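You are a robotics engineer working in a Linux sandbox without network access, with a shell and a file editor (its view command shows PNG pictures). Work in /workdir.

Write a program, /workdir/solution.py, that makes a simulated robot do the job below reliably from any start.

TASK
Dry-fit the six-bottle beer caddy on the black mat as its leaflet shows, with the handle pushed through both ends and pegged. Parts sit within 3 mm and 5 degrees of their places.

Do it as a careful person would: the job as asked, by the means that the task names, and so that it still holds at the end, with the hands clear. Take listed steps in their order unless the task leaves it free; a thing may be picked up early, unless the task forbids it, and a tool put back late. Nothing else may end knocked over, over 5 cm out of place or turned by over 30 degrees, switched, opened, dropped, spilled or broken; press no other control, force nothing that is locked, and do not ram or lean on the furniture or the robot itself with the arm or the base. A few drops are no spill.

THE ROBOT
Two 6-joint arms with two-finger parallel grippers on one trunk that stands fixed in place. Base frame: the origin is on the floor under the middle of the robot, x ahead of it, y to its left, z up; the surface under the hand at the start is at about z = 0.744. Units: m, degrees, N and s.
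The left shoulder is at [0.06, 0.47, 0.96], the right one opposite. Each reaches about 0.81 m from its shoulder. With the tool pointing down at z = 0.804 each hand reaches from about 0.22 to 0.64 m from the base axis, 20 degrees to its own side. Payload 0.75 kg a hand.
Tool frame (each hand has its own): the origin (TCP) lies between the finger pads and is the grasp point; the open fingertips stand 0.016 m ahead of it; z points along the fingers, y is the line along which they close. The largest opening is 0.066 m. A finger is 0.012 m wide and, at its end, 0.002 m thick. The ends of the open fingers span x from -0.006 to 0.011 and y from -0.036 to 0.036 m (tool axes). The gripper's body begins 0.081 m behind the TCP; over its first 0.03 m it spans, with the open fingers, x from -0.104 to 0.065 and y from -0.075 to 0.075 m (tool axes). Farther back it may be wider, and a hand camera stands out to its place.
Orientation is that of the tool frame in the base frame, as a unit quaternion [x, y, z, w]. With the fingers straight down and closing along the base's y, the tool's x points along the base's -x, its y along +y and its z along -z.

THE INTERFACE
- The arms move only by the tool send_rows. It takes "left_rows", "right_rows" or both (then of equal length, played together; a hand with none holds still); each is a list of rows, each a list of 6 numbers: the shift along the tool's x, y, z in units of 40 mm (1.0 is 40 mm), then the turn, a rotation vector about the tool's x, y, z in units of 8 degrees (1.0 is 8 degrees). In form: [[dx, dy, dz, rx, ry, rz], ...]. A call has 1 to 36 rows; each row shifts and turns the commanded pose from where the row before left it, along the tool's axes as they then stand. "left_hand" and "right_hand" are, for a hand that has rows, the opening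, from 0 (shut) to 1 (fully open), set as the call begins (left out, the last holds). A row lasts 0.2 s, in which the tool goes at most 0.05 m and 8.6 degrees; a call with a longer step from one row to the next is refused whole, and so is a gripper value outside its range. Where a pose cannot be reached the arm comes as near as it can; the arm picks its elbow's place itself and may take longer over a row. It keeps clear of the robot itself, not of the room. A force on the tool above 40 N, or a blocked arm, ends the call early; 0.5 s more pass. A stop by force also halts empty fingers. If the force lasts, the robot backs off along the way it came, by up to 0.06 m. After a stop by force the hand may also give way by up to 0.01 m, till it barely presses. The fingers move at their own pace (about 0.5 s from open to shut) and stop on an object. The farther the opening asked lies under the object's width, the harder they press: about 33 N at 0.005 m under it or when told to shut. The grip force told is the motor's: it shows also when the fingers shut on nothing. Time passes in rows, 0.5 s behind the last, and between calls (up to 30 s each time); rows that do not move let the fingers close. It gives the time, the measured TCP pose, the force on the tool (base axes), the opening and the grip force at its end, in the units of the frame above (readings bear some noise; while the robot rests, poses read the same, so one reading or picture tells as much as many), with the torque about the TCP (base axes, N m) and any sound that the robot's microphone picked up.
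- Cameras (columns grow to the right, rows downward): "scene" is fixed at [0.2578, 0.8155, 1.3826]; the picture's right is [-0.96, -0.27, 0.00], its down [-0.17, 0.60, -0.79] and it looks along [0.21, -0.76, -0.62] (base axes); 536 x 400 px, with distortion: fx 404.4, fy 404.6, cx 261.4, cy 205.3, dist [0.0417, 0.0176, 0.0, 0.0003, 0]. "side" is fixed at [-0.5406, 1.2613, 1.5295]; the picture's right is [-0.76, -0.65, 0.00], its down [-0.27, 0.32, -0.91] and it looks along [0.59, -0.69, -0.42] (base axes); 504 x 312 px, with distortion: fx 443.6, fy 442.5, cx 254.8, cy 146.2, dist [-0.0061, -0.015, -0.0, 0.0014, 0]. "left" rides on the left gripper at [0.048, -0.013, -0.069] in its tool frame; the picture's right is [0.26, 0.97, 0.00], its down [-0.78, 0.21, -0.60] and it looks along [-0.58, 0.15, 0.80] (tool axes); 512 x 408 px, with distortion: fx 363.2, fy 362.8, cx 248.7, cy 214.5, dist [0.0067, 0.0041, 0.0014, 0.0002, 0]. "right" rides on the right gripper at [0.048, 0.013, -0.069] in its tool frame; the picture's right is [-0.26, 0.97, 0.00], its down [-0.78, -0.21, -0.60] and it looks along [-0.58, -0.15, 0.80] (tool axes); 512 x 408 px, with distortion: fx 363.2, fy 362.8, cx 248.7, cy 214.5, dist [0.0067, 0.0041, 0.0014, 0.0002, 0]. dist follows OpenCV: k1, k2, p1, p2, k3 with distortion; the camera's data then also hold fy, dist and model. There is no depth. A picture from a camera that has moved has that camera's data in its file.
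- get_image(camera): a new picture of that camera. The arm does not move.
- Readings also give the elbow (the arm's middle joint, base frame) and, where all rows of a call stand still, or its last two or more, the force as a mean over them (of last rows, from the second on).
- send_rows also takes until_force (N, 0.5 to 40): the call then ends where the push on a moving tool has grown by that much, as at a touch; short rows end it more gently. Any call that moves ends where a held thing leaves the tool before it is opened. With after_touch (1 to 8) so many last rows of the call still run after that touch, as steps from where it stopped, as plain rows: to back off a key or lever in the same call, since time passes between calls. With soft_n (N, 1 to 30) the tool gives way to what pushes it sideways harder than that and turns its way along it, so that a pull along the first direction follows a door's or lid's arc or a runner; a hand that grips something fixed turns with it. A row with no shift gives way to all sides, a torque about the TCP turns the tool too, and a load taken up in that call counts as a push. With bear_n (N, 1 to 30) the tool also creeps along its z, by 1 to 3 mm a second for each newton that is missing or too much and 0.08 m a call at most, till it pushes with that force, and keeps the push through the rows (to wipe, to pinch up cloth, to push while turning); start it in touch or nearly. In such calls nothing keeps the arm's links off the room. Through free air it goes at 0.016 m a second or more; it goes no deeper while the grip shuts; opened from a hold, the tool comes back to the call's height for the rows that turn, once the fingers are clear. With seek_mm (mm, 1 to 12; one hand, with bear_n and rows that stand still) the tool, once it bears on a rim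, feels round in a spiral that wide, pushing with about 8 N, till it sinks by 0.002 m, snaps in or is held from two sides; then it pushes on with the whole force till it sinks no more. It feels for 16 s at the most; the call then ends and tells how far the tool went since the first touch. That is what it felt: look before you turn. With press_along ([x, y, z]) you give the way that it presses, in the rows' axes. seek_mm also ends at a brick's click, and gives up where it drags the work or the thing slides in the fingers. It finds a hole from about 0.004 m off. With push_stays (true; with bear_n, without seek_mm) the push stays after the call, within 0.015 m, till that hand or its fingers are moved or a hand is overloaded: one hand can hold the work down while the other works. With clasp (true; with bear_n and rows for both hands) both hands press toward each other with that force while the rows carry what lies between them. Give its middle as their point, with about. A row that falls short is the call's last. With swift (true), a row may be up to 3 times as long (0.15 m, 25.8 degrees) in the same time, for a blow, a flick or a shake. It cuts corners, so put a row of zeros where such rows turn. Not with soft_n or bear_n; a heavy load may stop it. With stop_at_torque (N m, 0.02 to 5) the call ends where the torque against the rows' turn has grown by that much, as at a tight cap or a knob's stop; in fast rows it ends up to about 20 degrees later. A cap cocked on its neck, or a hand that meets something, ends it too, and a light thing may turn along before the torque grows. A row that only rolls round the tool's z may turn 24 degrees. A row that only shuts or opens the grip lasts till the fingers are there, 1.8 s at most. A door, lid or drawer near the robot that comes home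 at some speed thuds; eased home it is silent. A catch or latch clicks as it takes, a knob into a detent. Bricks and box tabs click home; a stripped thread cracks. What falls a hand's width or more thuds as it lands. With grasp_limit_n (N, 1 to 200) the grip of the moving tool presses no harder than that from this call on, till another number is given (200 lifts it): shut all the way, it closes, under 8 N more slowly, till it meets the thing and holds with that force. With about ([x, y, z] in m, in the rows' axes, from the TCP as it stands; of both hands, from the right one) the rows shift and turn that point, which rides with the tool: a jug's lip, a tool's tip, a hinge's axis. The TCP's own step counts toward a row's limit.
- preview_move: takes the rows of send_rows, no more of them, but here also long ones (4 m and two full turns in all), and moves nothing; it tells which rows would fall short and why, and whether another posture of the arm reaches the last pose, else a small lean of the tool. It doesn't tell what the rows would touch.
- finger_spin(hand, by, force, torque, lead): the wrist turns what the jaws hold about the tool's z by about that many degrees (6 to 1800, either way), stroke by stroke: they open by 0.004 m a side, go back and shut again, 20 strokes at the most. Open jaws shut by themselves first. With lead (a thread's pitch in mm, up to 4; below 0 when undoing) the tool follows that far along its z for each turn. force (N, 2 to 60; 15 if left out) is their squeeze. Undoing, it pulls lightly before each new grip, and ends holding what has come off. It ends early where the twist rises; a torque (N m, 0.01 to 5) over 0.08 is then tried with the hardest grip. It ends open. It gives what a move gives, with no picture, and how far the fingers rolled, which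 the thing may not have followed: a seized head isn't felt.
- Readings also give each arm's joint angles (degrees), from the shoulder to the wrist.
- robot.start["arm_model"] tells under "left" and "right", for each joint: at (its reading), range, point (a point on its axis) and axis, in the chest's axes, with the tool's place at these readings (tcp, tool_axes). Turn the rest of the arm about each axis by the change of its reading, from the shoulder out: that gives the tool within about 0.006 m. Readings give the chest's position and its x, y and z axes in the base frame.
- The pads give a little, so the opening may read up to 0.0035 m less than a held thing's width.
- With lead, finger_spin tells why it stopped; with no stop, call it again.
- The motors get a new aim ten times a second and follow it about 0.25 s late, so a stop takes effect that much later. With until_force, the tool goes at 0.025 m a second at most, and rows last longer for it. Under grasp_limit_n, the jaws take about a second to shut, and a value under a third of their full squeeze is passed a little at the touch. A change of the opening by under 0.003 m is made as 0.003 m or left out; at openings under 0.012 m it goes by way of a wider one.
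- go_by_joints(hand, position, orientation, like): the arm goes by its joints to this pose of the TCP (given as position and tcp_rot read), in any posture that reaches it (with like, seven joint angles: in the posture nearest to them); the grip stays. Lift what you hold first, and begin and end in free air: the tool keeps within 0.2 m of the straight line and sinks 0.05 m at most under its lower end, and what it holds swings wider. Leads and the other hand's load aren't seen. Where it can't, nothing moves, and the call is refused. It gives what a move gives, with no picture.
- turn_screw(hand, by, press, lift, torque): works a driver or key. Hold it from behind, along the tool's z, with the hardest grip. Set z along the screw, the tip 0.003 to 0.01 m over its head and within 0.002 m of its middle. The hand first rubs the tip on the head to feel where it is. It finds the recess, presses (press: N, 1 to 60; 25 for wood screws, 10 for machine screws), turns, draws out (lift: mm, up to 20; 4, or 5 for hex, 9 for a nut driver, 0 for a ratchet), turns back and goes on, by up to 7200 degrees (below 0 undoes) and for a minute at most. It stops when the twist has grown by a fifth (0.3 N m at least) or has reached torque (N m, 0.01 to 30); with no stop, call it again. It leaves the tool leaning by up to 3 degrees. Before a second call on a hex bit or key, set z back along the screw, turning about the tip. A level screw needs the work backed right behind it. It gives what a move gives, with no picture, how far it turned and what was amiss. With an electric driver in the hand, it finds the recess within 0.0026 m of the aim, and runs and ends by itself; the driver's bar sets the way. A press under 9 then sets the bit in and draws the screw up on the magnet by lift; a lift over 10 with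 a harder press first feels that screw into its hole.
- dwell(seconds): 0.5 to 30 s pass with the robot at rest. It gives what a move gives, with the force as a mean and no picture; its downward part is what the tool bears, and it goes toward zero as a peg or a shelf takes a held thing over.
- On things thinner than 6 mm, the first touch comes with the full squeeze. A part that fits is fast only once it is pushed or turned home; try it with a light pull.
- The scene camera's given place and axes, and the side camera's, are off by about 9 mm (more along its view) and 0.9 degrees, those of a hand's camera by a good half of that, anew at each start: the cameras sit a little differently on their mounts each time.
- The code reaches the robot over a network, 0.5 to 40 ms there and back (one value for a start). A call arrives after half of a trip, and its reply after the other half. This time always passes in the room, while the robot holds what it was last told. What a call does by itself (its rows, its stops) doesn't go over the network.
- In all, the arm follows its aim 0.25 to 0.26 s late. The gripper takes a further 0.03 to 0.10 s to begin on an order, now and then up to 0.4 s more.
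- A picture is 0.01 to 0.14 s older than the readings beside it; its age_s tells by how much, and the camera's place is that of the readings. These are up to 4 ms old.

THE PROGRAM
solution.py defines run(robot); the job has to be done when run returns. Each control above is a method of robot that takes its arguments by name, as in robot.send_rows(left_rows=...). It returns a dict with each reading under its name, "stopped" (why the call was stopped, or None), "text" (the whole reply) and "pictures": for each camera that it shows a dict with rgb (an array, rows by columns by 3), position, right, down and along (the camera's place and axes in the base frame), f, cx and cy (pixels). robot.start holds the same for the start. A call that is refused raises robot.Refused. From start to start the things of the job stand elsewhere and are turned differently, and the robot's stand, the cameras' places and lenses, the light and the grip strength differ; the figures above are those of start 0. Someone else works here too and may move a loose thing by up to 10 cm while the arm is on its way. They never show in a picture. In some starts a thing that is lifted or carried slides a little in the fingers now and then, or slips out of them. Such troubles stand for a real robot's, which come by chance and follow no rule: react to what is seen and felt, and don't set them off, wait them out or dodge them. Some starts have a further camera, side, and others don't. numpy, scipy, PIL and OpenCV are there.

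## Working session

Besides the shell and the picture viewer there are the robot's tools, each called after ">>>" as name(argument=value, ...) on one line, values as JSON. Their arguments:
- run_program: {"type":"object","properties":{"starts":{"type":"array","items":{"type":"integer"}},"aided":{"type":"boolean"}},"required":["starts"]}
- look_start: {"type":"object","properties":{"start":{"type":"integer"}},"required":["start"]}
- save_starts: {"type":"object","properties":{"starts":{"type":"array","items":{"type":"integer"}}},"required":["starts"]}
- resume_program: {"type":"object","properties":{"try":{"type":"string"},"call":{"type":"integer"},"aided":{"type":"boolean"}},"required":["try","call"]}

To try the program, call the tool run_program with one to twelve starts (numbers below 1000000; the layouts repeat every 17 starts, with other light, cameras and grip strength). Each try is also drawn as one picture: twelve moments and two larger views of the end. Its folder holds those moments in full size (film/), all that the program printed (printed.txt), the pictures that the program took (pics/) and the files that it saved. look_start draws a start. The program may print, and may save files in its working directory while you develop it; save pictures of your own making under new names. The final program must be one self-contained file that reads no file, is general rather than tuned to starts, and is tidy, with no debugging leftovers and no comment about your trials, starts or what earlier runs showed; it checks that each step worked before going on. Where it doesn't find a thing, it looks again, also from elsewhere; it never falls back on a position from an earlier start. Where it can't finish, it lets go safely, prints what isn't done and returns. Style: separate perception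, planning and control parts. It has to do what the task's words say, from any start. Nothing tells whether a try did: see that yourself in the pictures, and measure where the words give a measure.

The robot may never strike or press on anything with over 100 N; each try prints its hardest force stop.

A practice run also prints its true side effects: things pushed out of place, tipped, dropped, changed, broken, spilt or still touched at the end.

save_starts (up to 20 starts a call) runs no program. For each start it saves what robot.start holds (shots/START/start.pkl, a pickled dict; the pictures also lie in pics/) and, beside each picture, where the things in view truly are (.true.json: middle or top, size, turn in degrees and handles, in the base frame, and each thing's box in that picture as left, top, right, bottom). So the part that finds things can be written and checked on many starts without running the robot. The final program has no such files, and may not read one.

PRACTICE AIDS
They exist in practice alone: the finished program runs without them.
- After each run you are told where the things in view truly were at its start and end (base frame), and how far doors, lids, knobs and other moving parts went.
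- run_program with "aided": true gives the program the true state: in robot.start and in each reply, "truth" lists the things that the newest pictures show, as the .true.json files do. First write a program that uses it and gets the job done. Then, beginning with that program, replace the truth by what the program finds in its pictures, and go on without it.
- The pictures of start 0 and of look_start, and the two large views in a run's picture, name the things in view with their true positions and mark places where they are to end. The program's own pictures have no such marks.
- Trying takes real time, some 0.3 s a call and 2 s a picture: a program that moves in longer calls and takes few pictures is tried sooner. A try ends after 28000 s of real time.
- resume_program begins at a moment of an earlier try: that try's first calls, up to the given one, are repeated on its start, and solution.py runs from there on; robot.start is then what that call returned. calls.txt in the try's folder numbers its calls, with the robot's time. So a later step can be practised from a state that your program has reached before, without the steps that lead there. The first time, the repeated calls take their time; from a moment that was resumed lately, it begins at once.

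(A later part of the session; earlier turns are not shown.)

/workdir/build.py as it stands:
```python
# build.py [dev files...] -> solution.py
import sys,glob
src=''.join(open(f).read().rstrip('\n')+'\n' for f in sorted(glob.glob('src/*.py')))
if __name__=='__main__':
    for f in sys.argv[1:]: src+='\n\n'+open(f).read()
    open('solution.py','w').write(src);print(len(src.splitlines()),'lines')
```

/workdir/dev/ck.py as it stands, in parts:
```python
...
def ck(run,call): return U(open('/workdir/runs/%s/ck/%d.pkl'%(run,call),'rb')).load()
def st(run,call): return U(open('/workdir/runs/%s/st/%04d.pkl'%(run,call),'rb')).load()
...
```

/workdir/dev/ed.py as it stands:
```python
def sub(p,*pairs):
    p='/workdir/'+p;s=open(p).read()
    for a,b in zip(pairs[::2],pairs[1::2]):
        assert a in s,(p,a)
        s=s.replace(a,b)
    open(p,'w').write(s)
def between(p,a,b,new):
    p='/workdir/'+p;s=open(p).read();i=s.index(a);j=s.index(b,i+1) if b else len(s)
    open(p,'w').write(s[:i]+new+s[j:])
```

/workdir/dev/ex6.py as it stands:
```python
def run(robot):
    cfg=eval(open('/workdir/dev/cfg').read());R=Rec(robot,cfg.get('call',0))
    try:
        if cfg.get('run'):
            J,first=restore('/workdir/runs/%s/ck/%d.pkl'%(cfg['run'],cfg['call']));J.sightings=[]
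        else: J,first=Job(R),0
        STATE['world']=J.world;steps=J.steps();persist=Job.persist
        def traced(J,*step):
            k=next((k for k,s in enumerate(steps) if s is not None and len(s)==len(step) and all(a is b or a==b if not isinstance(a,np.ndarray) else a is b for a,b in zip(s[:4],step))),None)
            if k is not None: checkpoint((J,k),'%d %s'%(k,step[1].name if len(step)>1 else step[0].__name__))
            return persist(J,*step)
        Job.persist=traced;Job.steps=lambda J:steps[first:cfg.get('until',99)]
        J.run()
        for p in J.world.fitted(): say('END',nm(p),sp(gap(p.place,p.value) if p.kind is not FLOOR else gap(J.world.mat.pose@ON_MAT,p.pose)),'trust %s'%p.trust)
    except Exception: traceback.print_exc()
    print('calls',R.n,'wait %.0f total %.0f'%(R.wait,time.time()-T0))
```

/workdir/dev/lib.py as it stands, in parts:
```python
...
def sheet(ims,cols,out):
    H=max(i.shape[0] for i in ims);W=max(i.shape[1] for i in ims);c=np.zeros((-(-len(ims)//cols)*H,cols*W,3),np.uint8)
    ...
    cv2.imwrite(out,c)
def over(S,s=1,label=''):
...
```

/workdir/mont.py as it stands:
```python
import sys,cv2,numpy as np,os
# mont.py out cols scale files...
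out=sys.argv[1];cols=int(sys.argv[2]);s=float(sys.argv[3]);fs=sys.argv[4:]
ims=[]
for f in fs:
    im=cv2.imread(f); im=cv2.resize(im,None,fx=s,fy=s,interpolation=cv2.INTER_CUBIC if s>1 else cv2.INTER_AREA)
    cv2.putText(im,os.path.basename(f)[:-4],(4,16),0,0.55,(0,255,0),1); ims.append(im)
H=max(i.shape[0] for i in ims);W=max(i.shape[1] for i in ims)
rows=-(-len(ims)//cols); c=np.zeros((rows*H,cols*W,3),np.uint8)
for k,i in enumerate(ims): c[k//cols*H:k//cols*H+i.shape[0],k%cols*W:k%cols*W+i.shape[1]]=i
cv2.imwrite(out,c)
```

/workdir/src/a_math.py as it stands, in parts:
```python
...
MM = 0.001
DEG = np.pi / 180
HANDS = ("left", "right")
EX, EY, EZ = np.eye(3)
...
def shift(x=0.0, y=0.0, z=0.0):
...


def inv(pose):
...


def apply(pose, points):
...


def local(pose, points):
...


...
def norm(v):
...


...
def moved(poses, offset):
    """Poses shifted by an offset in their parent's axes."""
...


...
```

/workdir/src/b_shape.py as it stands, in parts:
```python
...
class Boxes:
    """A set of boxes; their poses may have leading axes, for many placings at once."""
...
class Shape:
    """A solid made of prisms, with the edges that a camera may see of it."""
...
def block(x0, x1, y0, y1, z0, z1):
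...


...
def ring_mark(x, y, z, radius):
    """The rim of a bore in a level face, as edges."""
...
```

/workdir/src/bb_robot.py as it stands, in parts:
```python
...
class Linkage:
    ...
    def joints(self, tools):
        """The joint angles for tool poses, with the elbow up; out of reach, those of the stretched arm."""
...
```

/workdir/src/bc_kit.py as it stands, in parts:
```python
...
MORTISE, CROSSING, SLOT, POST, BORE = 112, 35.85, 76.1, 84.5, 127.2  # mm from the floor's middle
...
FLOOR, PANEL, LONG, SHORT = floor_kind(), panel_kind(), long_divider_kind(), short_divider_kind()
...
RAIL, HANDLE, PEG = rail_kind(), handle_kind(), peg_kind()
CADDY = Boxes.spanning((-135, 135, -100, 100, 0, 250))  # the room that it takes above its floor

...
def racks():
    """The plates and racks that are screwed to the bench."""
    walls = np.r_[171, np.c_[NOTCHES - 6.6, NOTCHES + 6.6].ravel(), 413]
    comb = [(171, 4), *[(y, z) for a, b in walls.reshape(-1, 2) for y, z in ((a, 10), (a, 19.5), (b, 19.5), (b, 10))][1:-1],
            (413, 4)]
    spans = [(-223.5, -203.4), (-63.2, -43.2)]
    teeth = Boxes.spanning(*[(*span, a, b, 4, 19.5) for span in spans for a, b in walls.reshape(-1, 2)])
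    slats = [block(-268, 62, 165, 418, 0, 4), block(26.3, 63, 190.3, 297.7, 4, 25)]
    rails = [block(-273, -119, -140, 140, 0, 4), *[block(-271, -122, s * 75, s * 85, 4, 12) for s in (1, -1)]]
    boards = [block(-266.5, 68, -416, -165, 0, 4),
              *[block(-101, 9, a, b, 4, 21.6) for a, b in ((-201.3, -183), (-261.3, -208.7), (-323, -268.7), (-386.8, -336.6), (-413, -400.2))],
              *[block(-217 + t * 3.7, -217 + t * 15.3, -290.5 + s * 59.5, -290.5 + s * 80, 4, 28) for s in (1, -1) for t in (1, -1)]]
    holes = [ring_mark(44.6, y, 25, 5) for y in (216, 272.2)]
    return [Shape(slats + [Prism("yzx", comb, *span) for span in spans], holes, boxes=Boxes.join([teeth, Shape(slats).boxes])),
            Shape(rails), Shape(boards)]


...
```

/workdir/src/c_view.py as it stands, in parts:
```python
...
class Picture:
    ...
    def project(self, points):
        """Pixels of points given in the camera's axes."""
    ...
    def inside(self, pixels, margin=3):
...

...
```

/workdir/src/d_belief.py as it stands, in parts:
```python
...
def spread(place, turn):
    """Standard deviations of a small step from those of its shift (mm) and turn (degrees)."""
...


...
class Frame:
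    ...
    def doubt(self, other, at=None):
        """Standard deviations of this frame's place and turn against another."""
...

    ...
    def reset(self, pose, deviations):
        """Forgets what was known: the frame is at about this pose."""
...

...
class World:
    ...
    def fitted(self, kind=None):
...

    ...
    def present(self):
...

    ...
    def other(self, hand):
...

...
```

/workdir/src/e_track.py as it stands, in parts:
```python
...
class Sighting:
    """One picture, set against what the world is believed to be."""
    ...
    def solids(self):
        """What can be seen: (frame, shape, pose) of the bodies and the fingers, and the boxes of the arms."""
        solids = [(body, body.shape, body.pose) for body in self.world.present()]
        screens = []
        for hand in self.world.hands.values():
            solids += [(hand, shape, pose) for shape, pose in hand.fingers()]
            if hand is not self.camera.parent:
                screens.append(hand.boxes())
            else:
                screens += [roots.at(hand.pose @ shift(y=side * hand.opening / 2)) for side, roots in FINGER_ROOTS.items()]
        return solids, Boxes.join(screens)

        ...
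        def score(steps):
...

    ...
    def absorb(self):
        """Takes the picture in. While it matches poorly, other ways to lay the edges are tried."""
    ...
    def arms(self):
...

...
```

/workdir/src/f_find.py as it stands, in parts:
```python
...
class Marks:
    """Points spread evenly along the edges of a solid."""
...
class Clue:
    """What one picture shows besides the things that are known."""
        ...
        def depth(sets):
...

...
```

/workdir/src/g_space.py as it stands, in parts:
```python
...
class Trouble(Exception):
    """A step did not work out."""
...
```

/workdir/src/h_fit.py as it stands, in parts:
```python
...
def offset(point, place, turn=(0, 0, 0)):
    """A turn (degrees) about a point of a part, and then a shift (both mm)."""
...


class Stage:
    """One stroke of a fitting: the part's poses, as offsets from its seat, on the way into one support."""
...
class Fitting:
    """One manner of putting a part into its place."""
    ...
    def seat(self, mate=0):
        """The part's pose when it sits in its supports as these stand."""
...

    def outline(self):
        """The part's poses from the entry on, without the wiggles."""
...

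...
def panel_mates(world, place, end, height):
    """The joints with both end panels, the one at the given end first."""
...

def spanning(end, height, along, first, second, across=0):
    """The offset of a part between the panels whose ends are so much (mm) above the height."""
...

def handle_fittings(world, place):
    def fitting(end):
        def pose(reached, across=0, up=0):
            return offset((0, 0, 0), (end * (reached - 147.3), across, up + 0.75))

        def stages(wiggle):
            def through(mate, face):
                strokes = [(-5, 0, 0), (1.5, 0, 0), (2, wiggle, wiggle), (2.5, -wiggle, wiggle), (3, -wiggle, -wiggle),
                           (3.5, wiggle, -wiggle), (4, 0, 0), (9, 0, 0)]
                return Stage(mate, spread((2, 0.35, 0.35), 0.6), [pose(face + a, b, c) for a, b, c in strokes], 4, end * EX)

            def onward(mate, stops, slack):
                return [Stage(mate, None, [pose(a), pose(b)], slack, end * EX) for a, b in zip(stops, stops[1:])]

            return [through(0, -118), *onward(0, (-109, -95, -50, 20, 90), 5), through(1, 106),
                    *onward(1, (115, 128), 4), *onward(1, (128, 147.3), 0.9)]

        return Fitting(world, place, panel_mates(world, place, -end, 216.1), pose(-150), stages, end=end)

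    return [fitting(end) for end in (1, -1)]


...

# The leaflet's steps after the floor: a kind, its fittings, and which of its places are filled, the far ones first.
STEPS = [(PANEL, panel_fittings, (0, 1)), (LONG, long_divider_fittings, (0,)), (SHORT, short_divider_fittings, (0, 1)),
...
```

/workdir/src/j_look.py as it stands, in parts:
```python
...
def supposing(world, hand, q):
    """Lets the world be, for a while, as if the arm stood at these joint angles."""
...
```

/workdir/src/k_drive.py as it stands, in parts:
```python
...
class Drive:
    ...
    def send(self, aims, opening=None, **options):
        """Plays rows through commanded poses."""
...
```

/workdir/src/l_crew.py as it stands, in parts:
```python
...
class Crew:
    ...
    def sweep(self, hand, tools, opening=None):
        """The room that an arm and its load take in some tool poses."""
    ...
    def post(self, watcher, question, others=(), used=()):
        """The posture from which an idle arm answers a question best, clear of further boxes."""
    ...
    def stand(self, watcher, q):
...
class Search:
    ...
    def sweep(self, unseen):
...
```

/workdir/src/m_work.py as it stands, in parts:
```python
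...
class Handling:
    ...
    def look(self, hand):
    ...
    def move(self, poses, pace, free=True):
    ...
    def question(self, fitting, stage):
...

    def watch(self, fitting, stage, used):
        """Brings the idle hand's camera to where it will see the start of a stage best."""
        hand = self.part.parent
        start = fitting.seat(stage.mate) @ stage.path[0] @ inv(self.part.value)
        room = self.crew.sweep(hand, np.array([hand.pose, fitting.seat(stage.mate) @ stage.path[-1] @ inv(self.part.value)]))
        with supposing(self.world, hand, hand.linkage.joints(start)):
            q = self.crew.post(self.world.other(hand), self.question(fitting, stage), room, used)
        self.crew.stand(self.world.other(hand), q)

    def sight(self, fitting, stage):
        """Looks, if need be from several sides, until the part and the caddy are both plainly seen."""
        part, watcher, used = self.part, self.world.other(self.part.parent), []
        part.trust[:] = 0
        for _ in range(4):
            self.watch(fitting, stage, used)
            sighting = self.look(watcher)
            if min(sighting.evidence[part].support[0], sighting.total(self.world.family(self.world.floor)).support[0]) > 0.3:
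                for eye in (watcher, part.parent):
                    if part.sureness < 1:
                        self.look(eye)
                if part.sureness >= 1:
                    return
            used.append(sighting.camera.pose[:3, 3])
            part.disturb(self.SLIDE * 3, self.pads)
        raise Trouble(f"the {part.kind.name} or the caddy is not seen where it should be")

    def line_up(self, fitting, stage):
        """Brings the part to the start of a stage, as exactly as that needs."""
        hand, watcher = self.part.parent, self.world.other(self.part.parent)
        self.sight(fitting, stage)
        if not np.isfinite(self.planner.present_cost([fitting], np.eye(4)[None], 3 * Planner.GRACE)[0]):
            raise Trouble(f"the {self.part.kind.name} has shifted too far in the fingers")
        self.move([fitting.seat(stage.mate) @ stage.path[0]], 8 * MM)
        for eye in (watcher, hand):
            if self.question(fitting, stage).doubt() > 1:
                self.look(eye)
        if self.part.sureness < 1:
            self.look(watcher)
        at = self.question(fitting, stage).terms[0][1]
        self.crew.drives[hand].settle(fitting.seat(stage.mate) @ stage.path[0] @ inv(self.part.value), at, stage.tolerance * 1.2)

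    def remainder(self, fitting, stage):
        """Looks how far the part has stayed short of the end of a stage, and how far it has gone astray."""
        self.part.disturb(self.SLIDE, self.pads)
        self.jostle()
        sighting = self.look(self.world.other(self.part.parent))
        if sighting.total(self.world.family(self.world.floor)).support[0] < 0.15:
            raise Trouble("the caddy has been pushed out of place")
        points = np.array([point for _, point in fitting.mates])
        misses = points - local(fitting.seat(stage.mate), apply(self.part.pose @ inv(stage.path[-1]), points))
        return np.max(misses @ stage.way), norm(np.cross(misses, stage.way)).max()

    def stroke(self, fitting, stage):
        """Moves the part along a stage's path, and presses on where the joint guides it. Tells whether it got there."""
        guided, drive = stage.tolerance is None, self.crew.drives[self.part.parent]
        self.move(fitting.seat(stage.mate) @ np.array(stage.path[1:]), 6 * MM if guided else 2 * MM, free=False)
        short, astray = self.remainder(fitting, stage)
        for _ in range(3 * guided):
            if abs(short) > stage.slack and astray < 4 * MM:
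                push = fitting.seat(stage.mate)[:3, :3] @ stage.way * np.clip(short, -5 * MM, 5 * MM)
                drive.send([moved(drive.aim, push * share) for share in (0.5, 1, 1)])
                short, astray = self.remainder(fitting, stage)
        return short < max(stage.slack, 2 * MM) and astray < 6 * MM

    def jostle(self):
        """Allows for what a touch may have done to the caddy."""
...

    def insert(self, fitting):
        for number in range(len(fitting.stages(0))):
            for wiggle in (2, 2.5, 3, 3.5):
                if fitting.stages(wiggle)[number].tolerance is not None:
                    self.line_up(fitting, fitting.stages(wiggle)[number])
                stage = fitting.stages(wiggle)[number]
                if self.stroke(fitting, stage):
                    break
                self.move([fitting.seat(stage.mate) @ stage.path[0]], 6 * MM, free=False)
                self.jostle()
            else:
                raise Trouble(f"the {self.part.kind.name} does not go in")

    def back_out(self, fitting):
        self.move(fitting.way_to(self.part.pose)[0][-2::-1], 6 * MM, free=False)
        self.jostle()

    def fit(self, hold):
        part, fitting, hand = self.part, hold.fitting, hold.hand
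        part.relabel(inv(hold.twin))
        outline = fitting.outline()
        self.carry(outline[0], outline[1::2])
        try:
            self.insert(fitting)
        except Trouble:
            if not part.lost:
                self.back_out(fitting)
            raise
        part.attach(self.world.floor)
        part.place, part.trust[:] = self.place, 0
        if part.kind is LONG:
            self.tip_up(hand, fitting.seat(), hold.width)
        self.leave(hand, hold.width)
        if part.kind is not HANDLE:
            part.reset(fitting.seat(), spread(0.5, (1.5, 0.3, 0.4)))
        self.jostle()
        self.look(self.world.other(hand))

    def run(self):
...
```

```bash
cd /workdir && cp -r src src_bak_ctx7 && rm -rf src_bak_ctx5 && cat > /tmp/e1.py <<'E'
exec(open('/workdir/dev/ed.py').read())
between('src/h_fit.py','def handle_fittings','# The leaflet','''def spiral(radius):
    """Points (mm) that wind outward in two turns and then return, each with the share of the way."""
    shares = np.linspace(0, 1, 15)
    return [*np.c_[radius * shares * np.cos(4 * np.pi * shares), radius * shares * np.sin(4 * np.pi * shares), shares], (0, 0, 1)]


def handle_fittings(world, place):
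    """Its end feels for each hole; for the second, it is swung about the first."""
    def fitting(end):
        def pose(reached, across=0, up=0):
            along = end * (reached - 147.3)
            if reached < 0:
                return offset((0, 0, 0), (along, across, up + 0.75))
            return offset((-end * MORTISE - along, 0, 0), (along, 0, 0.75), end * np.array([0, -up, across]) / (reached + MORTISE) / DEG)

        def stages(wiggle):
            def through(mate, face, turn):
                path = [pose(face - 5), *[pose(face + 1.5 + 2.5 * share, a, b) for a, b, share in spiral(wiggle)], pose(face + 9)]
                return Stage(mate, spread((2, 0.35, 0.35), (0.6, turn, turn)), path, 4, end * EX)

            def onward(mate, stops, slack):
                return [Stage(mate, None, [pose(a), pose(b)], slack, end * EX) for a, b in zip(stops, stops[1:])]

            return [through(0, -118, 0.6), *onward(0, (-109, -99), 5), *onward(0, (-99, -70, -20, 35, 90), 9),
                    through(1, 106, 0.25), *onward(1, (115, 124), 5), *onward(1, (124, 147.3), 0.9)]

        return Fitting(world, place, panel_mates(world, place, -end, 216.1), pose(-150), stages, end=end)

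    return [fitting(end) for end in (1, -1)]


def peg_fittings(world, place):
    """Once its pin is in the bore, the peg draws the handle to where its head clears the panel."""
    tip, panel = (0, 0, -26), min(world.fitted(PANEL), key=lambda each: norm(each.place[:3, 3] - place[:3, 3]))
    outward = np.sign(place[0, 3])

    def fitting(drop):
        def stages(wiggle):
            strokes = [(0, 0, 30), *[(a, b, 24.5 - 2.5 * share) for a, b, share in spiral(wiggle)], (0, 0, 17)]
            path = [offset(tip, stroke) for stroke in strokes]
            beside = [offset(tip, (outward, 0, up)) for up in (17, 10)]
            return [Stage(0, spread((0.3, 0.3, 2), (1.5, 1.5, 30)), path, 4), Stage(1, None, [path[-1], *beside], 3),
                    Stage(2, None, [beside[-1], shift(z=drop * MM)], 4)]

        mates = [(support, tip) for support in (world.fitted(HANDLE)[0], panel, world.floor)]
        return Fitting(world, place, mates, offset(tip, (0, 0, 55)), stages, drop / 10)

    return [fitting(drop) for drop in (1, 6, 10)]


''')
between('src/m_work.py','    def watch','    def sight','''    def watch(self, fitting, stage, used):
        """Brings the idle hand's camera to where it will see the start of a stage best, out of the part's way."""
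        hand, grip = self.part.parent, inv(self.part.value)
        room = self.crew.sweep(hand, np.array([hand.pose, *fitting.outline() @ grip]))
        with supposing(self.world, hand, hand.linkage.joints(fitting.seat(stage.mate) @ stage.path[0] @ grip)):
            q = self.crew.post(self.world.other(hand), self.question(fitting, stage), room, used)
        self.crew.stand(self.world.other(hand), q)

''')
sub('src/m_work.py','''        if self.part.sureness < 1:
            self.look(watcher)
        at =''','''        if self.part.sureness < 1 or self.question(fitting, stage).doubt() > 1.7:
            with suppress(NoWay):
                self.watch(fitting, stage, [self.world.cameras[watcher.name].pose[:3, 3]])
            self.look(watcher)
        at =''',
'''        for _ in range(3 * guided):
            if abs(short) > stage.slack and astray < 4 * MM:
                push = fitting.seat(stage.mate)[:3, :3] @ stage.way * np.clip(short, -5 * MM, 5 * MM)
                drive.send([moved(drive.aim, push * share) for share in (0.5, 1, 1)])
                short, astray = self.remainder(fitting, stage)
        return short < max(stage.slack, 2 * MM) and astray < 6 * MM''',
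'''        for limit in np.array([14, 9, 5] * guided) * MM:
            if stage.slack < abs(short) < limit and astray < max(stage.slack, 4 * MM):
                push = fitting.seat(stage.mate)[:3, :3] @ stage.way * np.clip(short, -5 * MM, 5 * MM)
                drive.send([moved(drive.aim, push * share) for share in (0.5, 1, 1)])
                short, astray = self.remainder(fitting, stage)
        return short < max(stage.slack, 2 * MM) and astray < max(1.5 * stage.slack, 6 * MM)''')
between('src/m_work.py','    def insert','    def back_out','''    def attempt(self, fitting, numbers, wiggle):
        """Lines the part up for some stages and goes through them, or else back to their start."""
        self.line_up(fitting, fitting.stages(wiggle)[numbers[0]])
        stages = [fitting.stages(wiggle)[number] for number in numbers]
        for done, stage in enumerate(stages):
            if not self.stroke(fitting, stage):
                self.move([fitting.seat(each.mate) @ each.path[0] for each in stages[done::-1]], 6 * MM, free=False)
                self.jostle()
                return False
        return True

    def insert(self, fitting):
        stages = fitting.stages(0)
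        starts = [number for number, stage in enumerate(stages) if stage.tolerance is not None]
        for numbers in map(range, starts, starts[1:] + [len(stages)]):
            if not any(self.attempt(fitting, numbers, wiggle) for wiggle in (2, 2.5, 3, 3.5)):
                raise Trouble(f"the {self.part.kind.name} does not go in")

''')
sub('src/m_work.py','''        if part.kind is not HANDLE:
            part.reset(fitting.seat(), spread(0.5, (1.5, 0.3, 0.4)))
        self.jostle()
        self.look(self.world.other(hand))
''','''        self.jostle()
        for pose in [part.pose] if part.kind is HANDLE else [fitting.seat(), part.pose]:  # it has slid home, or it has stuck
            part.reset(pose, spread((1.5 if part.kind is HANDLE else 0.5, 0.5, 0.5), (1.5, 0.3, 0.4)))
            if not self.look(self.world.other(hand)).evidence[part].against:
                return
        part.reset(fitting.seat(), spread((1, 1, 3), 1.5))
''')
sub('src/e_track.py','''        screens = []
        for hand in''','''        screens = [PEEPHOLE.at(body.pose) for body in self.world.present() if body.kind is PANEL]
        for hand in''')
sub('src/bc_kit.py','''CADDY = Boxes''','''PEEPHOLE = Boxes.spanning((-10, 10, -0.1, 0.1, 207, 227))  # what shows through a panel's hole is too dark to be told
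CADDY = Boxes''')
E
python3 /tmp/e1.py; grep -n "def reset" -A12 src/d_belief.py; grep -n "def disturb" -A10 src/d_belief.py; cat src/g_space.py | sed -n 1,80p
```

```text
114:    def reset(self, pose, deviations):
115-        """Forgets what was known: the frame is at about this pose."""
116-        self.value = inv(self.parent.pose) @ pose
117-        self.belief.cov[self.slot] = self.belief.cov[:, self.slot] = 0
118-        self.disturb(deviations)
119-
120-    def constrain(self, other, at, misses, deviations):
121-        """Takes in that this frame has to move by the misses against another, where the deviation is finite."""
122-        known = np.isfinite(deviations)
123-        self.belief.measure(self.against(other, at)[known], np.asarray(misses)[known], deviations[known])
124-
125-
126-class Body(Frame):
109:    def disturb(self, deviations, at=None):
110-        """Adds doubt, given in the axes of the pose 'at'."""
111-        carry = np.eye(6) if at is None else adjoint(inv(self.pose) @ at)
112-        self.belief.cov[self.slot, self.slot] += carry * np.square(deviations) @ carry.T
113-
114-    def reset(self, pose, deviations):
115-        """Forgets what was known: the frame is at about this pose."""
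116-        self.value = inv(self.parent.pose) @ pose
117-        self.belief.cov[self.slot] = self.belief.cov[:, self.slot] = 0
118-        self.disturb(deviations)
119-


# ---------------------------------------------------------------- planning: free space and ways through it

class Trouble(Exception):
    """A step did not work out."""


class NoWay(Trouble):
    """No plan was found, and nothing has moved."""


class Space:
    """What one arm, with what it carries, has to keep clear of."""

    SWEEP = np.array([0.65, 0.65, 0.5, 0.22, 0.3, 0.16])  # about how far each joint moves the hand, m per radian
    SAFE = 25 * MM

    def __init__(self, world, hand, opening=None, load=None, ignored=(), others=None):
        """load: (part, its pose in the tool's axes); others: boxes in the place of the other arm."""
        self.linkage = hand.linkage
        self.gripper = hand.linkage.hand(hand.opening if opening is None else opening)
        self.load = load and load[0].shape.boxes.at(load[1])
        self.sweep = self.SWEEP + (norm(self.load.poses[:, :3, 3]) + norm(self.load.halves)).max() * 0.6 if load else self.SWEEP
        ignored = [*ignored, load and load[0]]
        things = [body.boxes.grown(world.slack(body)) for body in world.present() if body not in ignored]
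        bench = Boxes.join([TABLE, SURROUNDINGS.grown(5 * MM), *[STRAYS] * world.searching]).at(world.bench.pose)
        self.obstacles = Boxes.join([TRUNK, bench, *things, *([self.arm_of(world.other(hand))] if others is None else others)])

    @staticmethod
    def arm_of(hand, q=None, opening=None, margin=8 * MM):
        q = hand.q if q is None else q
        gripper = hand.linkage.hand(hand.opening if opening is None else opening)
        return Boxes.join([hand.linkage.links(q).grown(margin), gripper.at(hand.linkage.tool(q)).grown(margin)])

    def clearance(self, q, enough=SAFE):
        """The least gap that the arm and its load keep; -1 beyond the joints' limits."""
        upper, fore, wrist, tool = self.linkage.frames(q)
        upper, fore, wrist = (boxes.at(pose) for boxes, pose in zip(Linkage.LINKS, (upper, fore, wrist)))
        carried = Boxes.join([self.gripper, self.load] if self.load else [self.gripper]).at(tool)
        out = np.minimum(Boxes.join([fore, wrist, carried]).clearance(self.obstacles, enough), carried.clearance(upper, enough))
        if self.load:
            out = np.minimum(out, self.load.at(tool).clearance(fore, enough))
        return np.where(self.linkage.leeway(q) < 0, -1, out)

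    def reach(self, tools, enough=SAFE):
        """For rows of tool poses that follow each other: the joint angles, and the least clearance of each row."""
        q = self.linkage.joints(tools)
        good = np.all(self.linkage.leeway(q) > 0, -1) & np.all(np.abs(np.diff(q, axis=-2)) < 40 * DEG, (-1, -2))
        clear = np.full(good.shape, -1.0)
        if good.any():
            clear[good] = self.clearance(q[good], enough).min(-1)
        return q, clear

    def length(self, a, b):
        return norm((b - a) * self.sweep)

    def route(self, start, goal, patience=1500):
        """Corners of a free way in joint space. Near its ends the way may be as narrow as they are."""
        ends = np.array([start, goal])
        floors = np.minimum(self.clearance(ends), self.SAFE)
        if floors[1] < 0:
            raise NoWay("the goal is not free")
        floors = floors - 0.3 * np.abs(floors) - 0.2 * MM
        rng = np.random.default_rng(0)

        def free_part(a, b):
            """The last free point on the line from a to b."""
            line = np.linspace(a, b, int(self.length(a, b) / 0.012) + 2)[1:]
            needed = np.minimum((floors + 0.12 * self.length(line[:, None], ends)).min(1), self.SAFE)
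            for first in range(0, len(line), 24):
                blocked = np.flatnonzero(self.clearance(line[first:first + 24]) < needed[first:first + 24])
                if len(blocked):
                    return line[first + blocked[0] - 3] if first + blocked[0] >= 3 else a
            return b

        def joined(a, b):
            return np.array_equal(free_part(a, b), b)

        def escape(end):
```

```bash
cd /workdir && cat > /tmp/e2.py <<'E'
exec(open('/workdir/dev/ed.py').read())
between('src/m_work.py','        for pose in [part.pose] if','    def run','''        seat = fitting.seat() @ shift(x=local(fitting.seat(), part.pose[:3, 3])[0] * (part.kind is HANDLE))
        for pose in (seat, part.pose):  # it has slid home, or it has stuck
            part.reset(pose, spread((1.5 if part.kind is HANDLE else 0.5, 0.5, 0.5), (1.5, 0.3, 0.4)))
            if not self.look(self.world.other(hand)).evidence[part].against:
                return
            part.trust[:] = 0
        part.reset(seat, spread((1, 1, 2), 1.5))

''')
E
python3 /tmp/e2.py; cat dev/t_racks.py; cat dev/t_find2.py; cat dev/ck.py; time python3 dev/t_racks.py | head -50
```

```text
exec(open('/workdir/dev/ck.py').read())
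from collections import defaultdict
D=defaultdict(list)
for run in ('022_start35','022_start60','022_start41','022_start47'):
    fs=sorted(glob.glob('runs/%s/st/*.pkl'%run));fs=[f for f in fs if int(f[-8:-4])<(700 if run.endswith('35') else 190)]
    for f in fs[::2]:
        W,name,pic,b=st(run,int(f[-8:-4]))
        if name not in HANDS: continue
        S=Sighting(W,name,pic);S.absorb();fr=W.bodies[:4];seen=S.probe(fr)
        if not len(seen): continue
        k=np.argmax(seen.strength*np.exp(-.5*(seen.offset/5)**2),1);off=seen.offset[np.arange(len(k)),k];stg=seen.strength[np.arange(len(k)),k]
        pull=np.einsum('ni,nij->nj',seen.normal,pic.flow(local(S.camera.pose,seen.point))@S.camera.pose[:3,:3].T)
        for i in np.flatnonzero(stg>.4):
            B=fr[seen.owner[i]];e=seen.edge[i]%1000;n=B.shape.edges[e,2:]@B.pose[:3,:3].T
            D[(seen.owner[i],e)].append((*(n@pull[i]*MM),off[i]))
for (o,e),v in sorted(D.items()):
    v=np.array(v);E=(RACKS+[MAT])[o].edges[e]
    if len(v)<60 or norm(E[1]-E[0])<.03: continue
    w=np.ones(len(v))
    for _ in range(20):
        x=np.linalg.solve((v[:,:2].T*w)@v[:,:2]+np.eye(2)*3,(v[:,:2].T*w)@v[:,2]);r=v[:,2]-v[:,:2]@x;w=1/(1+(r/.8)**2)
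    if np.abs(x).max()>.5: print(o,e,len(v),(E[0]/MM).round(1),(E[1]/MM).round(1),E[2].round(0),E[3].round(0),x.round(1),'inl %.2f'%np.mean(np.abs(r)<1))
exec(open('/workdir/dev/ck.py').read())
def sights(run,calls):
    out=[]
    for c in calls:
        W,name,pic,b=st(run,c);S=Sighting(W,name,pic);S.absorb();out.append(S)
    return W,out
def onb(W,T): b=inv(W.bench.pose)@T;return '%s x%s z%s'%((b[:3,3]/MM+[552,-2,740]).round(0),b[:3,0].round(2),b[:3,2].round(2))
def report(F,p,T): return '%s %s %s'%(onb(F.world,T),F.witnesses(p,T)[1],[tuple(int(v[0]) for v in c.weigh(Marks(p.shape.edges,p.shape.soft,300),T[None],2.5,p.kind.red)) for c in F.clues])
if __name__=='__main__':
  for calls in ((188,189),(188,189,193),(188,189,193,195),(3,5,7,9)):
    W,Ss=sights('022_start35',calls);p=W.parts(PALE)[0];F=Finder(W,Ss)
    true=W.bench.pose@placed(QUARTER,647-552,293,13)
    print('true',report(F,p,true))
    for k in range(2):
        T,s=F.best(p);print(calls,int(s),report(F,p,T))
exec(open('/workdir/dev/lib.py').read())
class U(pickle.Unpickler):
    def persistent_load(s,k):
        if isinstance(k,dict): return Picture(dict(k,rgb=cv2.imdecode(np.frombuffer(k['rgb'],np.uint8),1)))
        return None if k=='rec' else eval(k,globals())
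    def find_class(s,m,n):
        if n.split('.')[0] in globals() and not m.startswith(('numpy','scipy')): return eval(n,globals())
        return super().find_class(m,n)
def ck(run,call): return U(open('/workdir/runs/%s/ck/%d.pkl'%(run,call),'rb')).load()
def st(run,call): return U(open('/workdir/runs/%s/st/%04d.pkl'%(run,call),'rb')).load()
def sp(v): return (np.asarray(v)/spread(1,1)).round(1)
0 4 230 [ 62. 165.   4.] [ 62. 418.   4.] [1. 0. 0.] [0. 0. 1.] [0.3 2. ] inl 0.24
0 6 378 [ 62. 418.   0.] [-268.  418.    0.] [0. 1. 0.] [ 0.  0. -1.] [-1.3 -0.8] inl 0.51
0 7 819 [ 62. 418.   4.] [-268.  418.    4.] [0. 1. 0.] [0. 0. 1.] [-1.4 -1.9] inl 0.55
0 13 83 [ 26.3 190.3  25. ] [ 63.  190.3  25. ] [ 0. -1.  0.] [0. 0. 1.] [-0.   1.8] inl 0.12
0 21 178 [ 26.3 297.7   4. ] [ 26.3 190.3   4. ] [-1.  0.  0.] [ 0.  0. -1.] [-0.6  1.4] inl 0.15
0 22 188 [ 26.3 297.7  25. ] [ 26.3 190.3  25. ] [-1.  0.  0.] [0. 0. 1.] [4.6 5.9] inl 0.47
1 3 456 [-119. -140.    0.] [-119.  140.    0.] [1. 0. 0.] [ 0.  0. -1.] [-0.4 -2.5] inl 0.71
1 9 83 [-273.  140.    0.] [-273. -140.    0.] [-1.  0.  0.] [ 0.  0. -1.] [-1.  -0.2] inl 0.61
1 10 112 [-273.  140.    4.] [-273. -140.    4.] [-1.  0.  0.] [0. 0. 1.] [-0.3 -0.8] inl 0.65
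3 4 575 [ 108.5 -154.5    2. ] [108.5 154.5   2. ] [1. 0. 0.] [0. 0. 1.] [-0.6  0. ] inl 0.87
3 9 604 [-108.5  154.5    0. ] [-108.5 -154.5    0. ] [-1.  0.  0.] [ 0.  0. -1.] [-0.1 -0.9] inl 0.71
real	0m56.210s
user	1m48.909s
sys	0m0.571s
```

```bash
cd /workdir && ls runs/022_start35/ov | awk -F_ '$1>=186 && $1<=215' | tr '\n' ' '; python3 mont.py v/a.jpg 2 0.9 runs/022_start35/ov/{0193_left,0195_left}.jpg; sed -n '/^class Shape/,/^def /p' src/b_shape.py | head -70
```

```text
0187_left.jpg 0188_scene.jpg 0189_side.jpg 0193_left.jpg 0195_left.jpg 0196_left.jpg 0196_regain.jpg 0198_left.jpg 0200_left.jpg 0208_right.jpg 0210_right.jpg class Shape:
    """A solid made of prisms, with the edges that a camera may see of it."""

    def __init__(self, prisms, marks=(), rounded=False, boxes=None):
        self.prisms = prisms
        self.boxes = boxes or Boxes.join([Boxes.around(p) for p in prisms])
        edges = np.vstack([p.edges() for p in prisms])
        self.low, self.high = edges[:, :2].min((0, 1)), edges[:, :2].max((0, 1))
        self.middle, self.radius = (self.low + self.high) / 2, norm(self.high - self.low) / 2
        if len(prisms) > 1:
            edges = edges[self.creased(edges)]
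        self.edges = np.vstack([edges, *marks])
        bend = np.sum(self.edges[:, 2] * self.edges[:, 3], 1)
        self.soft = (bend > (0.6 if rounded else 0.85)) & (np.arange(len(bend)) < len(edges))
        self.plainness = 0.7 if rounded else 1.0  # how much of its outline a picture can be expected to show

    def creased(self, edges):
        """Tells true edges from the seams between prisms."""
        across = np.cross(unit(edges[:, 1] - edges[:, 0]), edges[:, 2])
        angle = (np.arange(72) + 0.5)[:, None, None] * 5 * DEG
        ring = edges[:, :2].mean(1) + 2e-5 * (np.cos(angle) * edges[:, 2] + np.sin(angle) * across)
        filled = np.sum(self.distance(ring.reshape(-1, 3)).reshape(72, -1) < 0, 0)
        return (filled != 36) & (filled != 72)

    def distance(self, points):
        return np.min([p.distance(points) for p in self.prisms], 0)

    def entry(self, eye, points):
        ray = points - eye
        ray = np.where(np.abs(ray) < 1e-12, 1e-12, ray)
        t0, t1 = (self.low - eye) / ray, (self.high - eye) / ray
        near = np.maximum(np.minimum(t0, t1).max(1), 0) <= np.minimum(np.maximum(t0, t1).min(1), 1)
        out = np.full(len(points), np.inf)
        if near.any():
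            out[near] = np.min([p.entry(eye, points[near]) for p in self.prisms], 0)
        return out


def mirrored(half):
```

View /workdir/v/a.jpg

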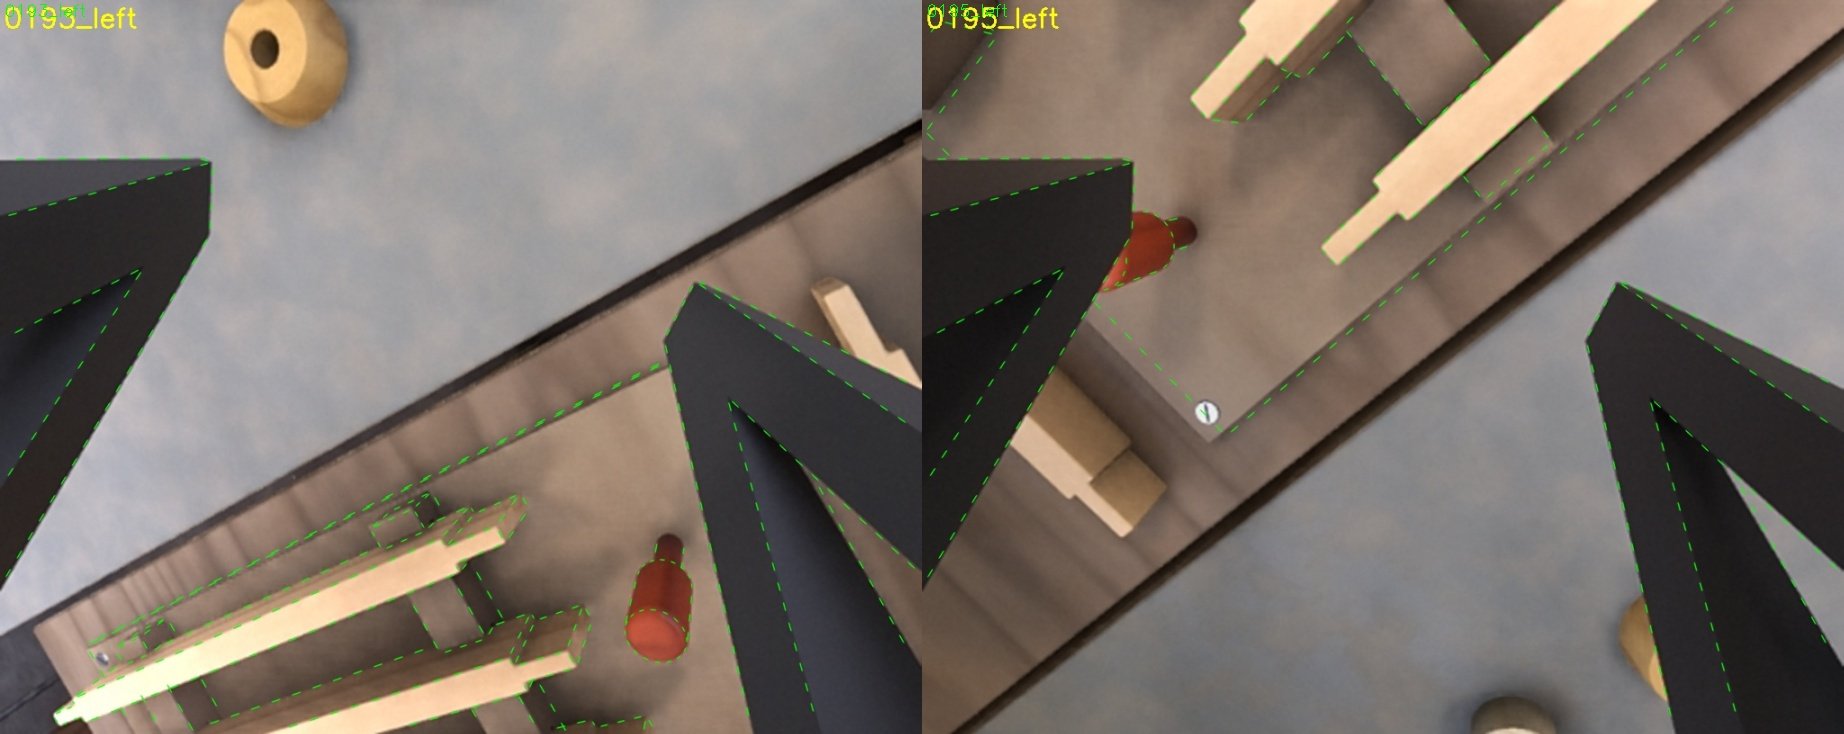

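```bash
cd /workdir && sed -i 's/block(-268, 62, 165, 418, 0, 4)/block(-266.5, 68, 165, 416, 0, 4)/' src/bc_kit.py && cat dev/lib.py | head -30 && cat > dev/t_blk.py <<'E'
exec(open('/workdir/dev/ck.py').read())
found=[]
for run in ('022_start35','022_start60','022_start41','022_start47'):
    for f in sorted(glob.glob('runs/%s/st/*.pkl'%run)):
        c=int(f[-8:-4])
        if not (c<30 or 186<c<215 or 998<c<1010): continue
        W,name,pic,b=st(run,c)
        if name not in HANDS: continue
        p=local(W.cameras[name].pose,apply(W.bench.pose,np.array([[.045,.244,.025]])))
        if p[0,2]>0 and pic.inside(pic.project(p),80)[0] and norm(p[0])<.3: found.append((norm(p[0]),run,c))
ims=[]
for d,run,c in sorted(found)[:6]:
    W,name,pic,b=st(run,c);S=Sighting(W,name,pic);S.absorb();ims.append(over(S,1.25,'%s %d'%(run,c)))
sheet(ims,3,'v/a.jpg')
E
python3 dev/t_blk.py
```

```text
import time,sys,json,glob,pickle,os
for f in sorted(glob.glob('/workdir/src/*.py')): exec(compile(open(f).read(),f,'exec'))
np.set_printoptions(precision=3,suppress=True,linewidth=170)
def loaddata(f):
    f=f[:-4] if f.endswith('.png') else f
    d=json.load(open(f+'.json'));d['rgb']=cv2.imread(f+'.png')[...,::-1].copy();return d
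def draw(pic,st,wt=None,s=1):
    im=cv2.resize(pic.rgb[...,::-1].astype(np.uint8),None,fx=s,fy=s,interpolation=cv2.INTER_CUBIC)
    for i in range(len(st.pixel)):
        t=st.normal[i,::-1]*[1,-1]*st.length[i]*0.3;c=(0,255,0) if wt is None or wt[i]>0.3 else (255,0,255)
        a,b=[tuple(np.round((((st.pixel[i]+k*t)+0.5)*s-0.5)*16).astype(int)) for k in(1,-1)]
        cv2.line(im,a,b,c,1,cv2.LINE_AA,4)
    return im
def wire(im,pic,cam,boxes,col=(0,255,255),s=1):
    C=np.array(np.meshgrid([-1,1],[-1,1],[-1,1],indexing='ij')).reshape(3,-1).T
    for T,h in zip(boxes.poses,boxes.halves):
        P=apply(T,C*h)
        for i in range(8):
            for b in (1,2,4):
                if i&b: continue
                L=local(cam,np.linspace(P[i],P[i|b],30));L=L[(L[:,2]>0.02)&(np.abs(L[:,:2]).max(1)<1.2*L[:,2])]
                if len(L)>1: cv2.polylines(im,[np.round((pic.project(L)+.5)*s*16-8).astype(np.int32)],False,col,1,cv2.LINE_AA,4)
    return im
def sheet(ims,cols,out):
    H=max(i.shape[0] for i in ims);W=max(i.shape[1] for i in ims);c=np.zeros((-(-len(ims)//cols)*H,cols*W,3),np.uint8)
    for k,i in enumerate(ims): c[k//cols*H:k//cols*H+i.shape[0],k%cols*W:k%cols*W+i.shape[1]]=i
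    cv2.imwrite(out,c)
def over(S,s=1,label=''):
    W=S.world;st=S.stretches(W.present()+list(W.hands.values()));im=draw(S.picture,st,None,s)
    cv2.putText(im,label,(4,20),0,.6,(0,255,255),2);return im
```

View /workdir/v/a.jpg

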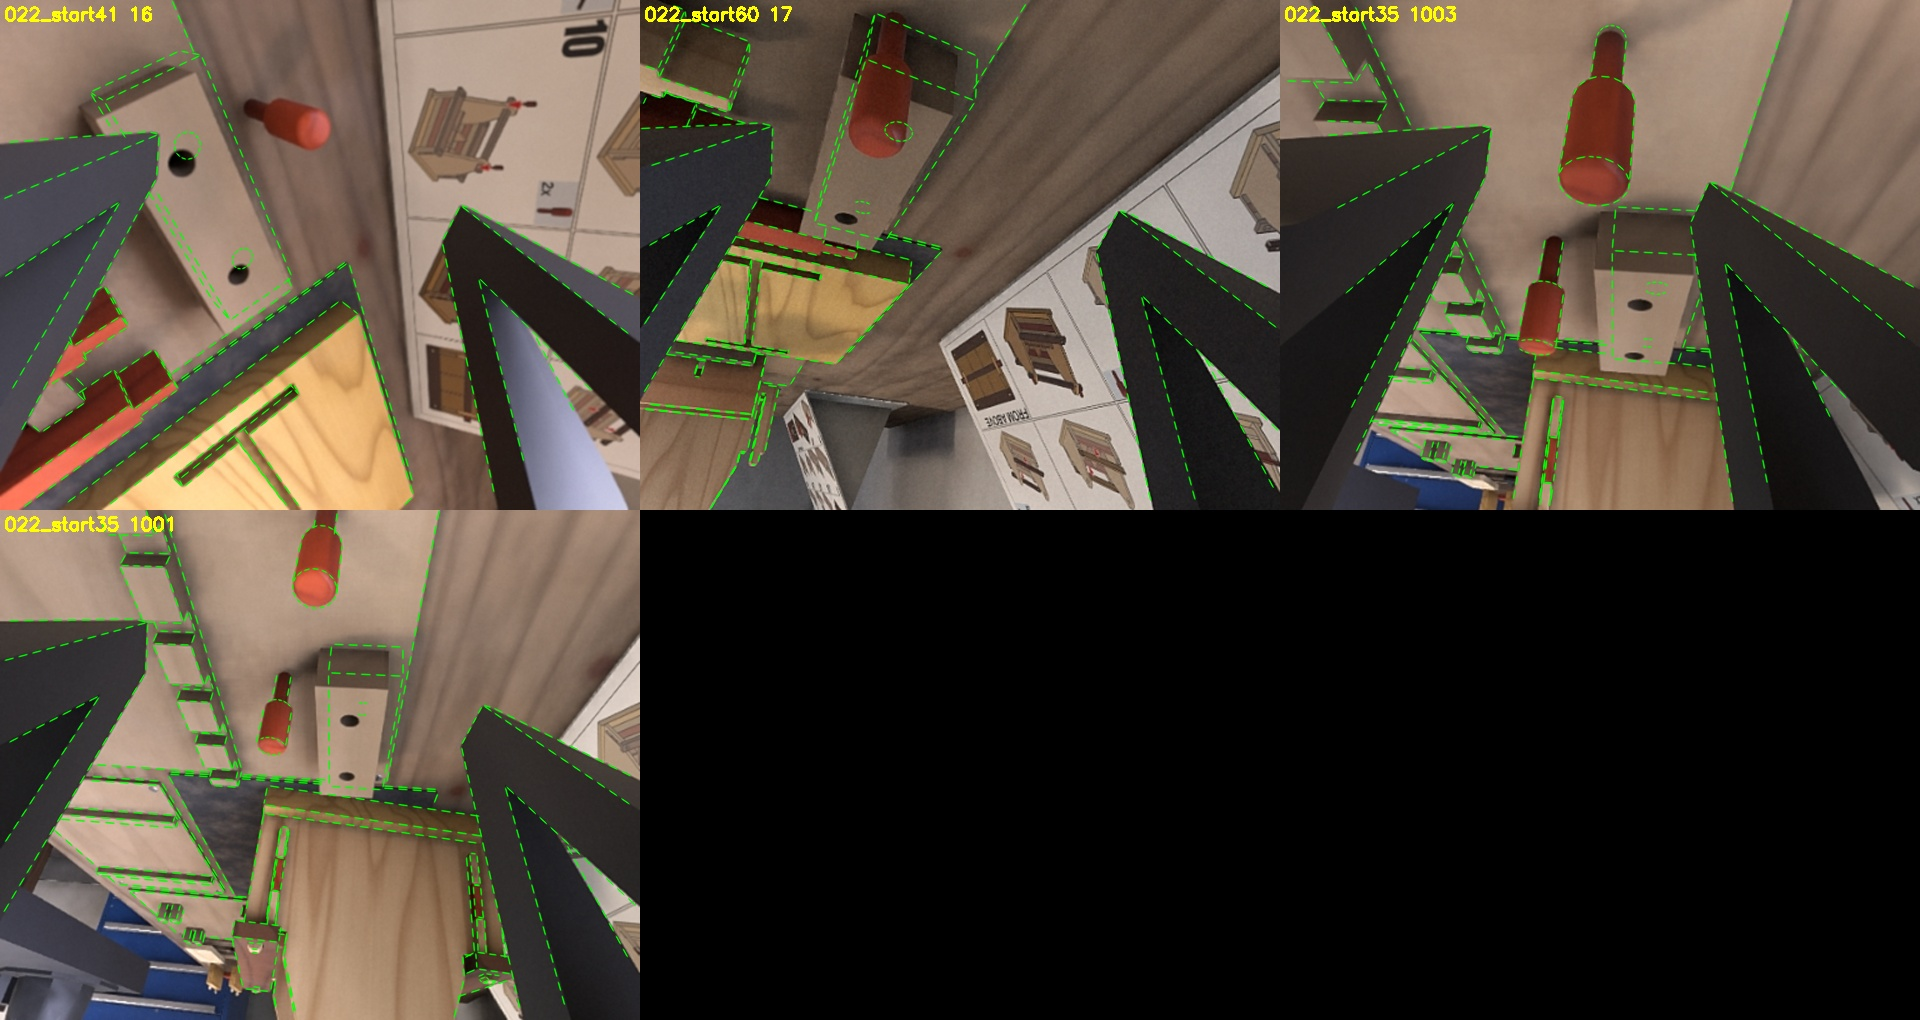

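```bash
cd /workdir && cat > dev/t_blk2.py <<'E'
exec(open('/workdir/dev/ck.py').read())
from scipy.optimize import differential_evolution
V=[]
for run,c in (('022_start41',16),('022_start60',17),('022_start35',1003),('022_start35',1001)):
    W,name,pic,b=st(run,c);S=Sighting(W,name,pic);S.absorb()
    V.append((W,S,Clue(pic,S.camera.pose,S.arms(),[p for p in W.present() if p.kind])))
def shape(v):
    x0,x1,y0,y1,top,ya,yb,r=v
    return Shape([block(x0,x1,y0,y1,4,top)],[ring_mark((x0+x1)/2,y,top,r) for y in (ya,yb)])
def cost(v,blur):
    s=shape(v);m=Marks(s.edges,s.soft,300);t=0
    for W,S,c in V:
        c.depth[:]=np.maximum(c.depth,0);t+=c.score(m,W.bodies[0].pose[None],blur)[0]
    return -t
r=differential_evolution(cost,[(14,28),(50,64),(182,196),(290,304),(24,36),(208,222),(265,280),(4,5.5)],args=(2.5,),maxiter=60,popsize=10,seed=1,polish=False)
print(r.x,r.fun)
r=differential_evolution(cost,[(v-1.5,v+1.5) for v in r.x],args=(1.5,),maxiter=30,popsize=10,seed=1,polish=False)
print(r.x,r.fun)
E
time python3 dev/t_blk2.py
```

```text
[ 20.347  56.425 189.972 295.354  32.263 214.986 270.259   4.89 ] -778.0153690491449
[ 20.347  56.335 190.053 295.291  32.246 215.068 270.217   4.873] -808.1704420845371
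real	0m11.761s
user	0m12.617s
sys	0m0.379s
```

```bash
cd /workdir && python3 - <<'E'
exec(open('/workdir/dev/ed.py').read())
sub('src/bc_kit.py','block(26.3, 63, 190.3, 297.7, 4, 25)','block(20.3, 56.3, 190.1, 295.3, 4, 32.2)','[ring_mark(44.6, y, 25, 5) for y in (216, 272.2)]','[ring_mark(38.3, y, 32.2, 4.9) for y in (215.1, 270.2)]')
E
time python3 dev/t_find2.py
```

```text
true [647. 291. 753.] x[ 0.  1. -0.] z[-0. -0.  1.] 0 [(111, 394), (0, 0)]
(188, 189) 170 [650. 282. 758.] x[ 0.02 -1.   -0.04] z[-0.43 -0.04  0.9 ] 0 [(175, 368), (0, 0)]
(188, 189) 174 [643. 298. 774.] x[ 0.09 -0.98 -0.19] z[ 0.4   0.21 -0.89] 0 [(192, 376), (-4, 25)]
true [647. 291. 753.] x[ 0.  1. -0.] z[ 0. -0.  1.] 0 [(111, 394), (0, 0), (6, 62)]
(188, 189, 193) 183 [652. 293. 754.] x[-0. -1. -0.] z[ 0.4  -0.   -0.92] 0 [(178, 392), (0, 0), (-7, 167)]
(188, 189, 193) 176 [647. 294. 764.] x[-0.04  1.    0.09] z[ 0.4   0.1  -0.91] 0 [(182, 386), (0, 5), (0, 65)]
true [647. 291. 753.] x[ 0.  1. -0.] z[-0. -0.  1.] 0 [(111, 394), (0, 0), (6, 62), (83, 364)]
(188, 189, 193, 195) 304 [649. 292. 753.] x[-0.01  1.    0.  ] z[ 0.04  0.   -1.  ] 0 [(128, 398), (0, 0), (12, 72), (122, 383)]
(188, 189, 193, 195) 315 [649. 292. 753.] x[-0.01  1.   -0.  ] z[ 0.03 -0.   -1.  ] 0 [(127, 399), (0, 0), (12, 72), (126, 384)]
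true [647. 291. 753.] x[-0.  1.  0.] z[0. 0. 1.] 0 [(9, 134), (0, 0), (0, 0), (0, 0)]
(3, 5, 7, 9) 153 [372. -16. 809.] x[ 0.15  0.94 -0.29] z[-0.51  0.33  0.8 ] 0 [(166, 635), (0, 0), (0, 0), (0, 0)]
(3, 5, 7, 9) 150 [367. -14. 816.] x[ 0.23  0.89 -0.4 ] z[-0.47  0.46  0.76] 0 [(164, 628), (0, 0), (0, 0), (0, 0)]
real	0m24.206s
user	0m27.719s
sys	0m0.902s
```

```bash
cd /workdir && python3 build.py dev/trace.py dev/ex6.py && echo "dict(run='022_start35', call=658)" > dev/cfg
```

```text
3235 lines
```

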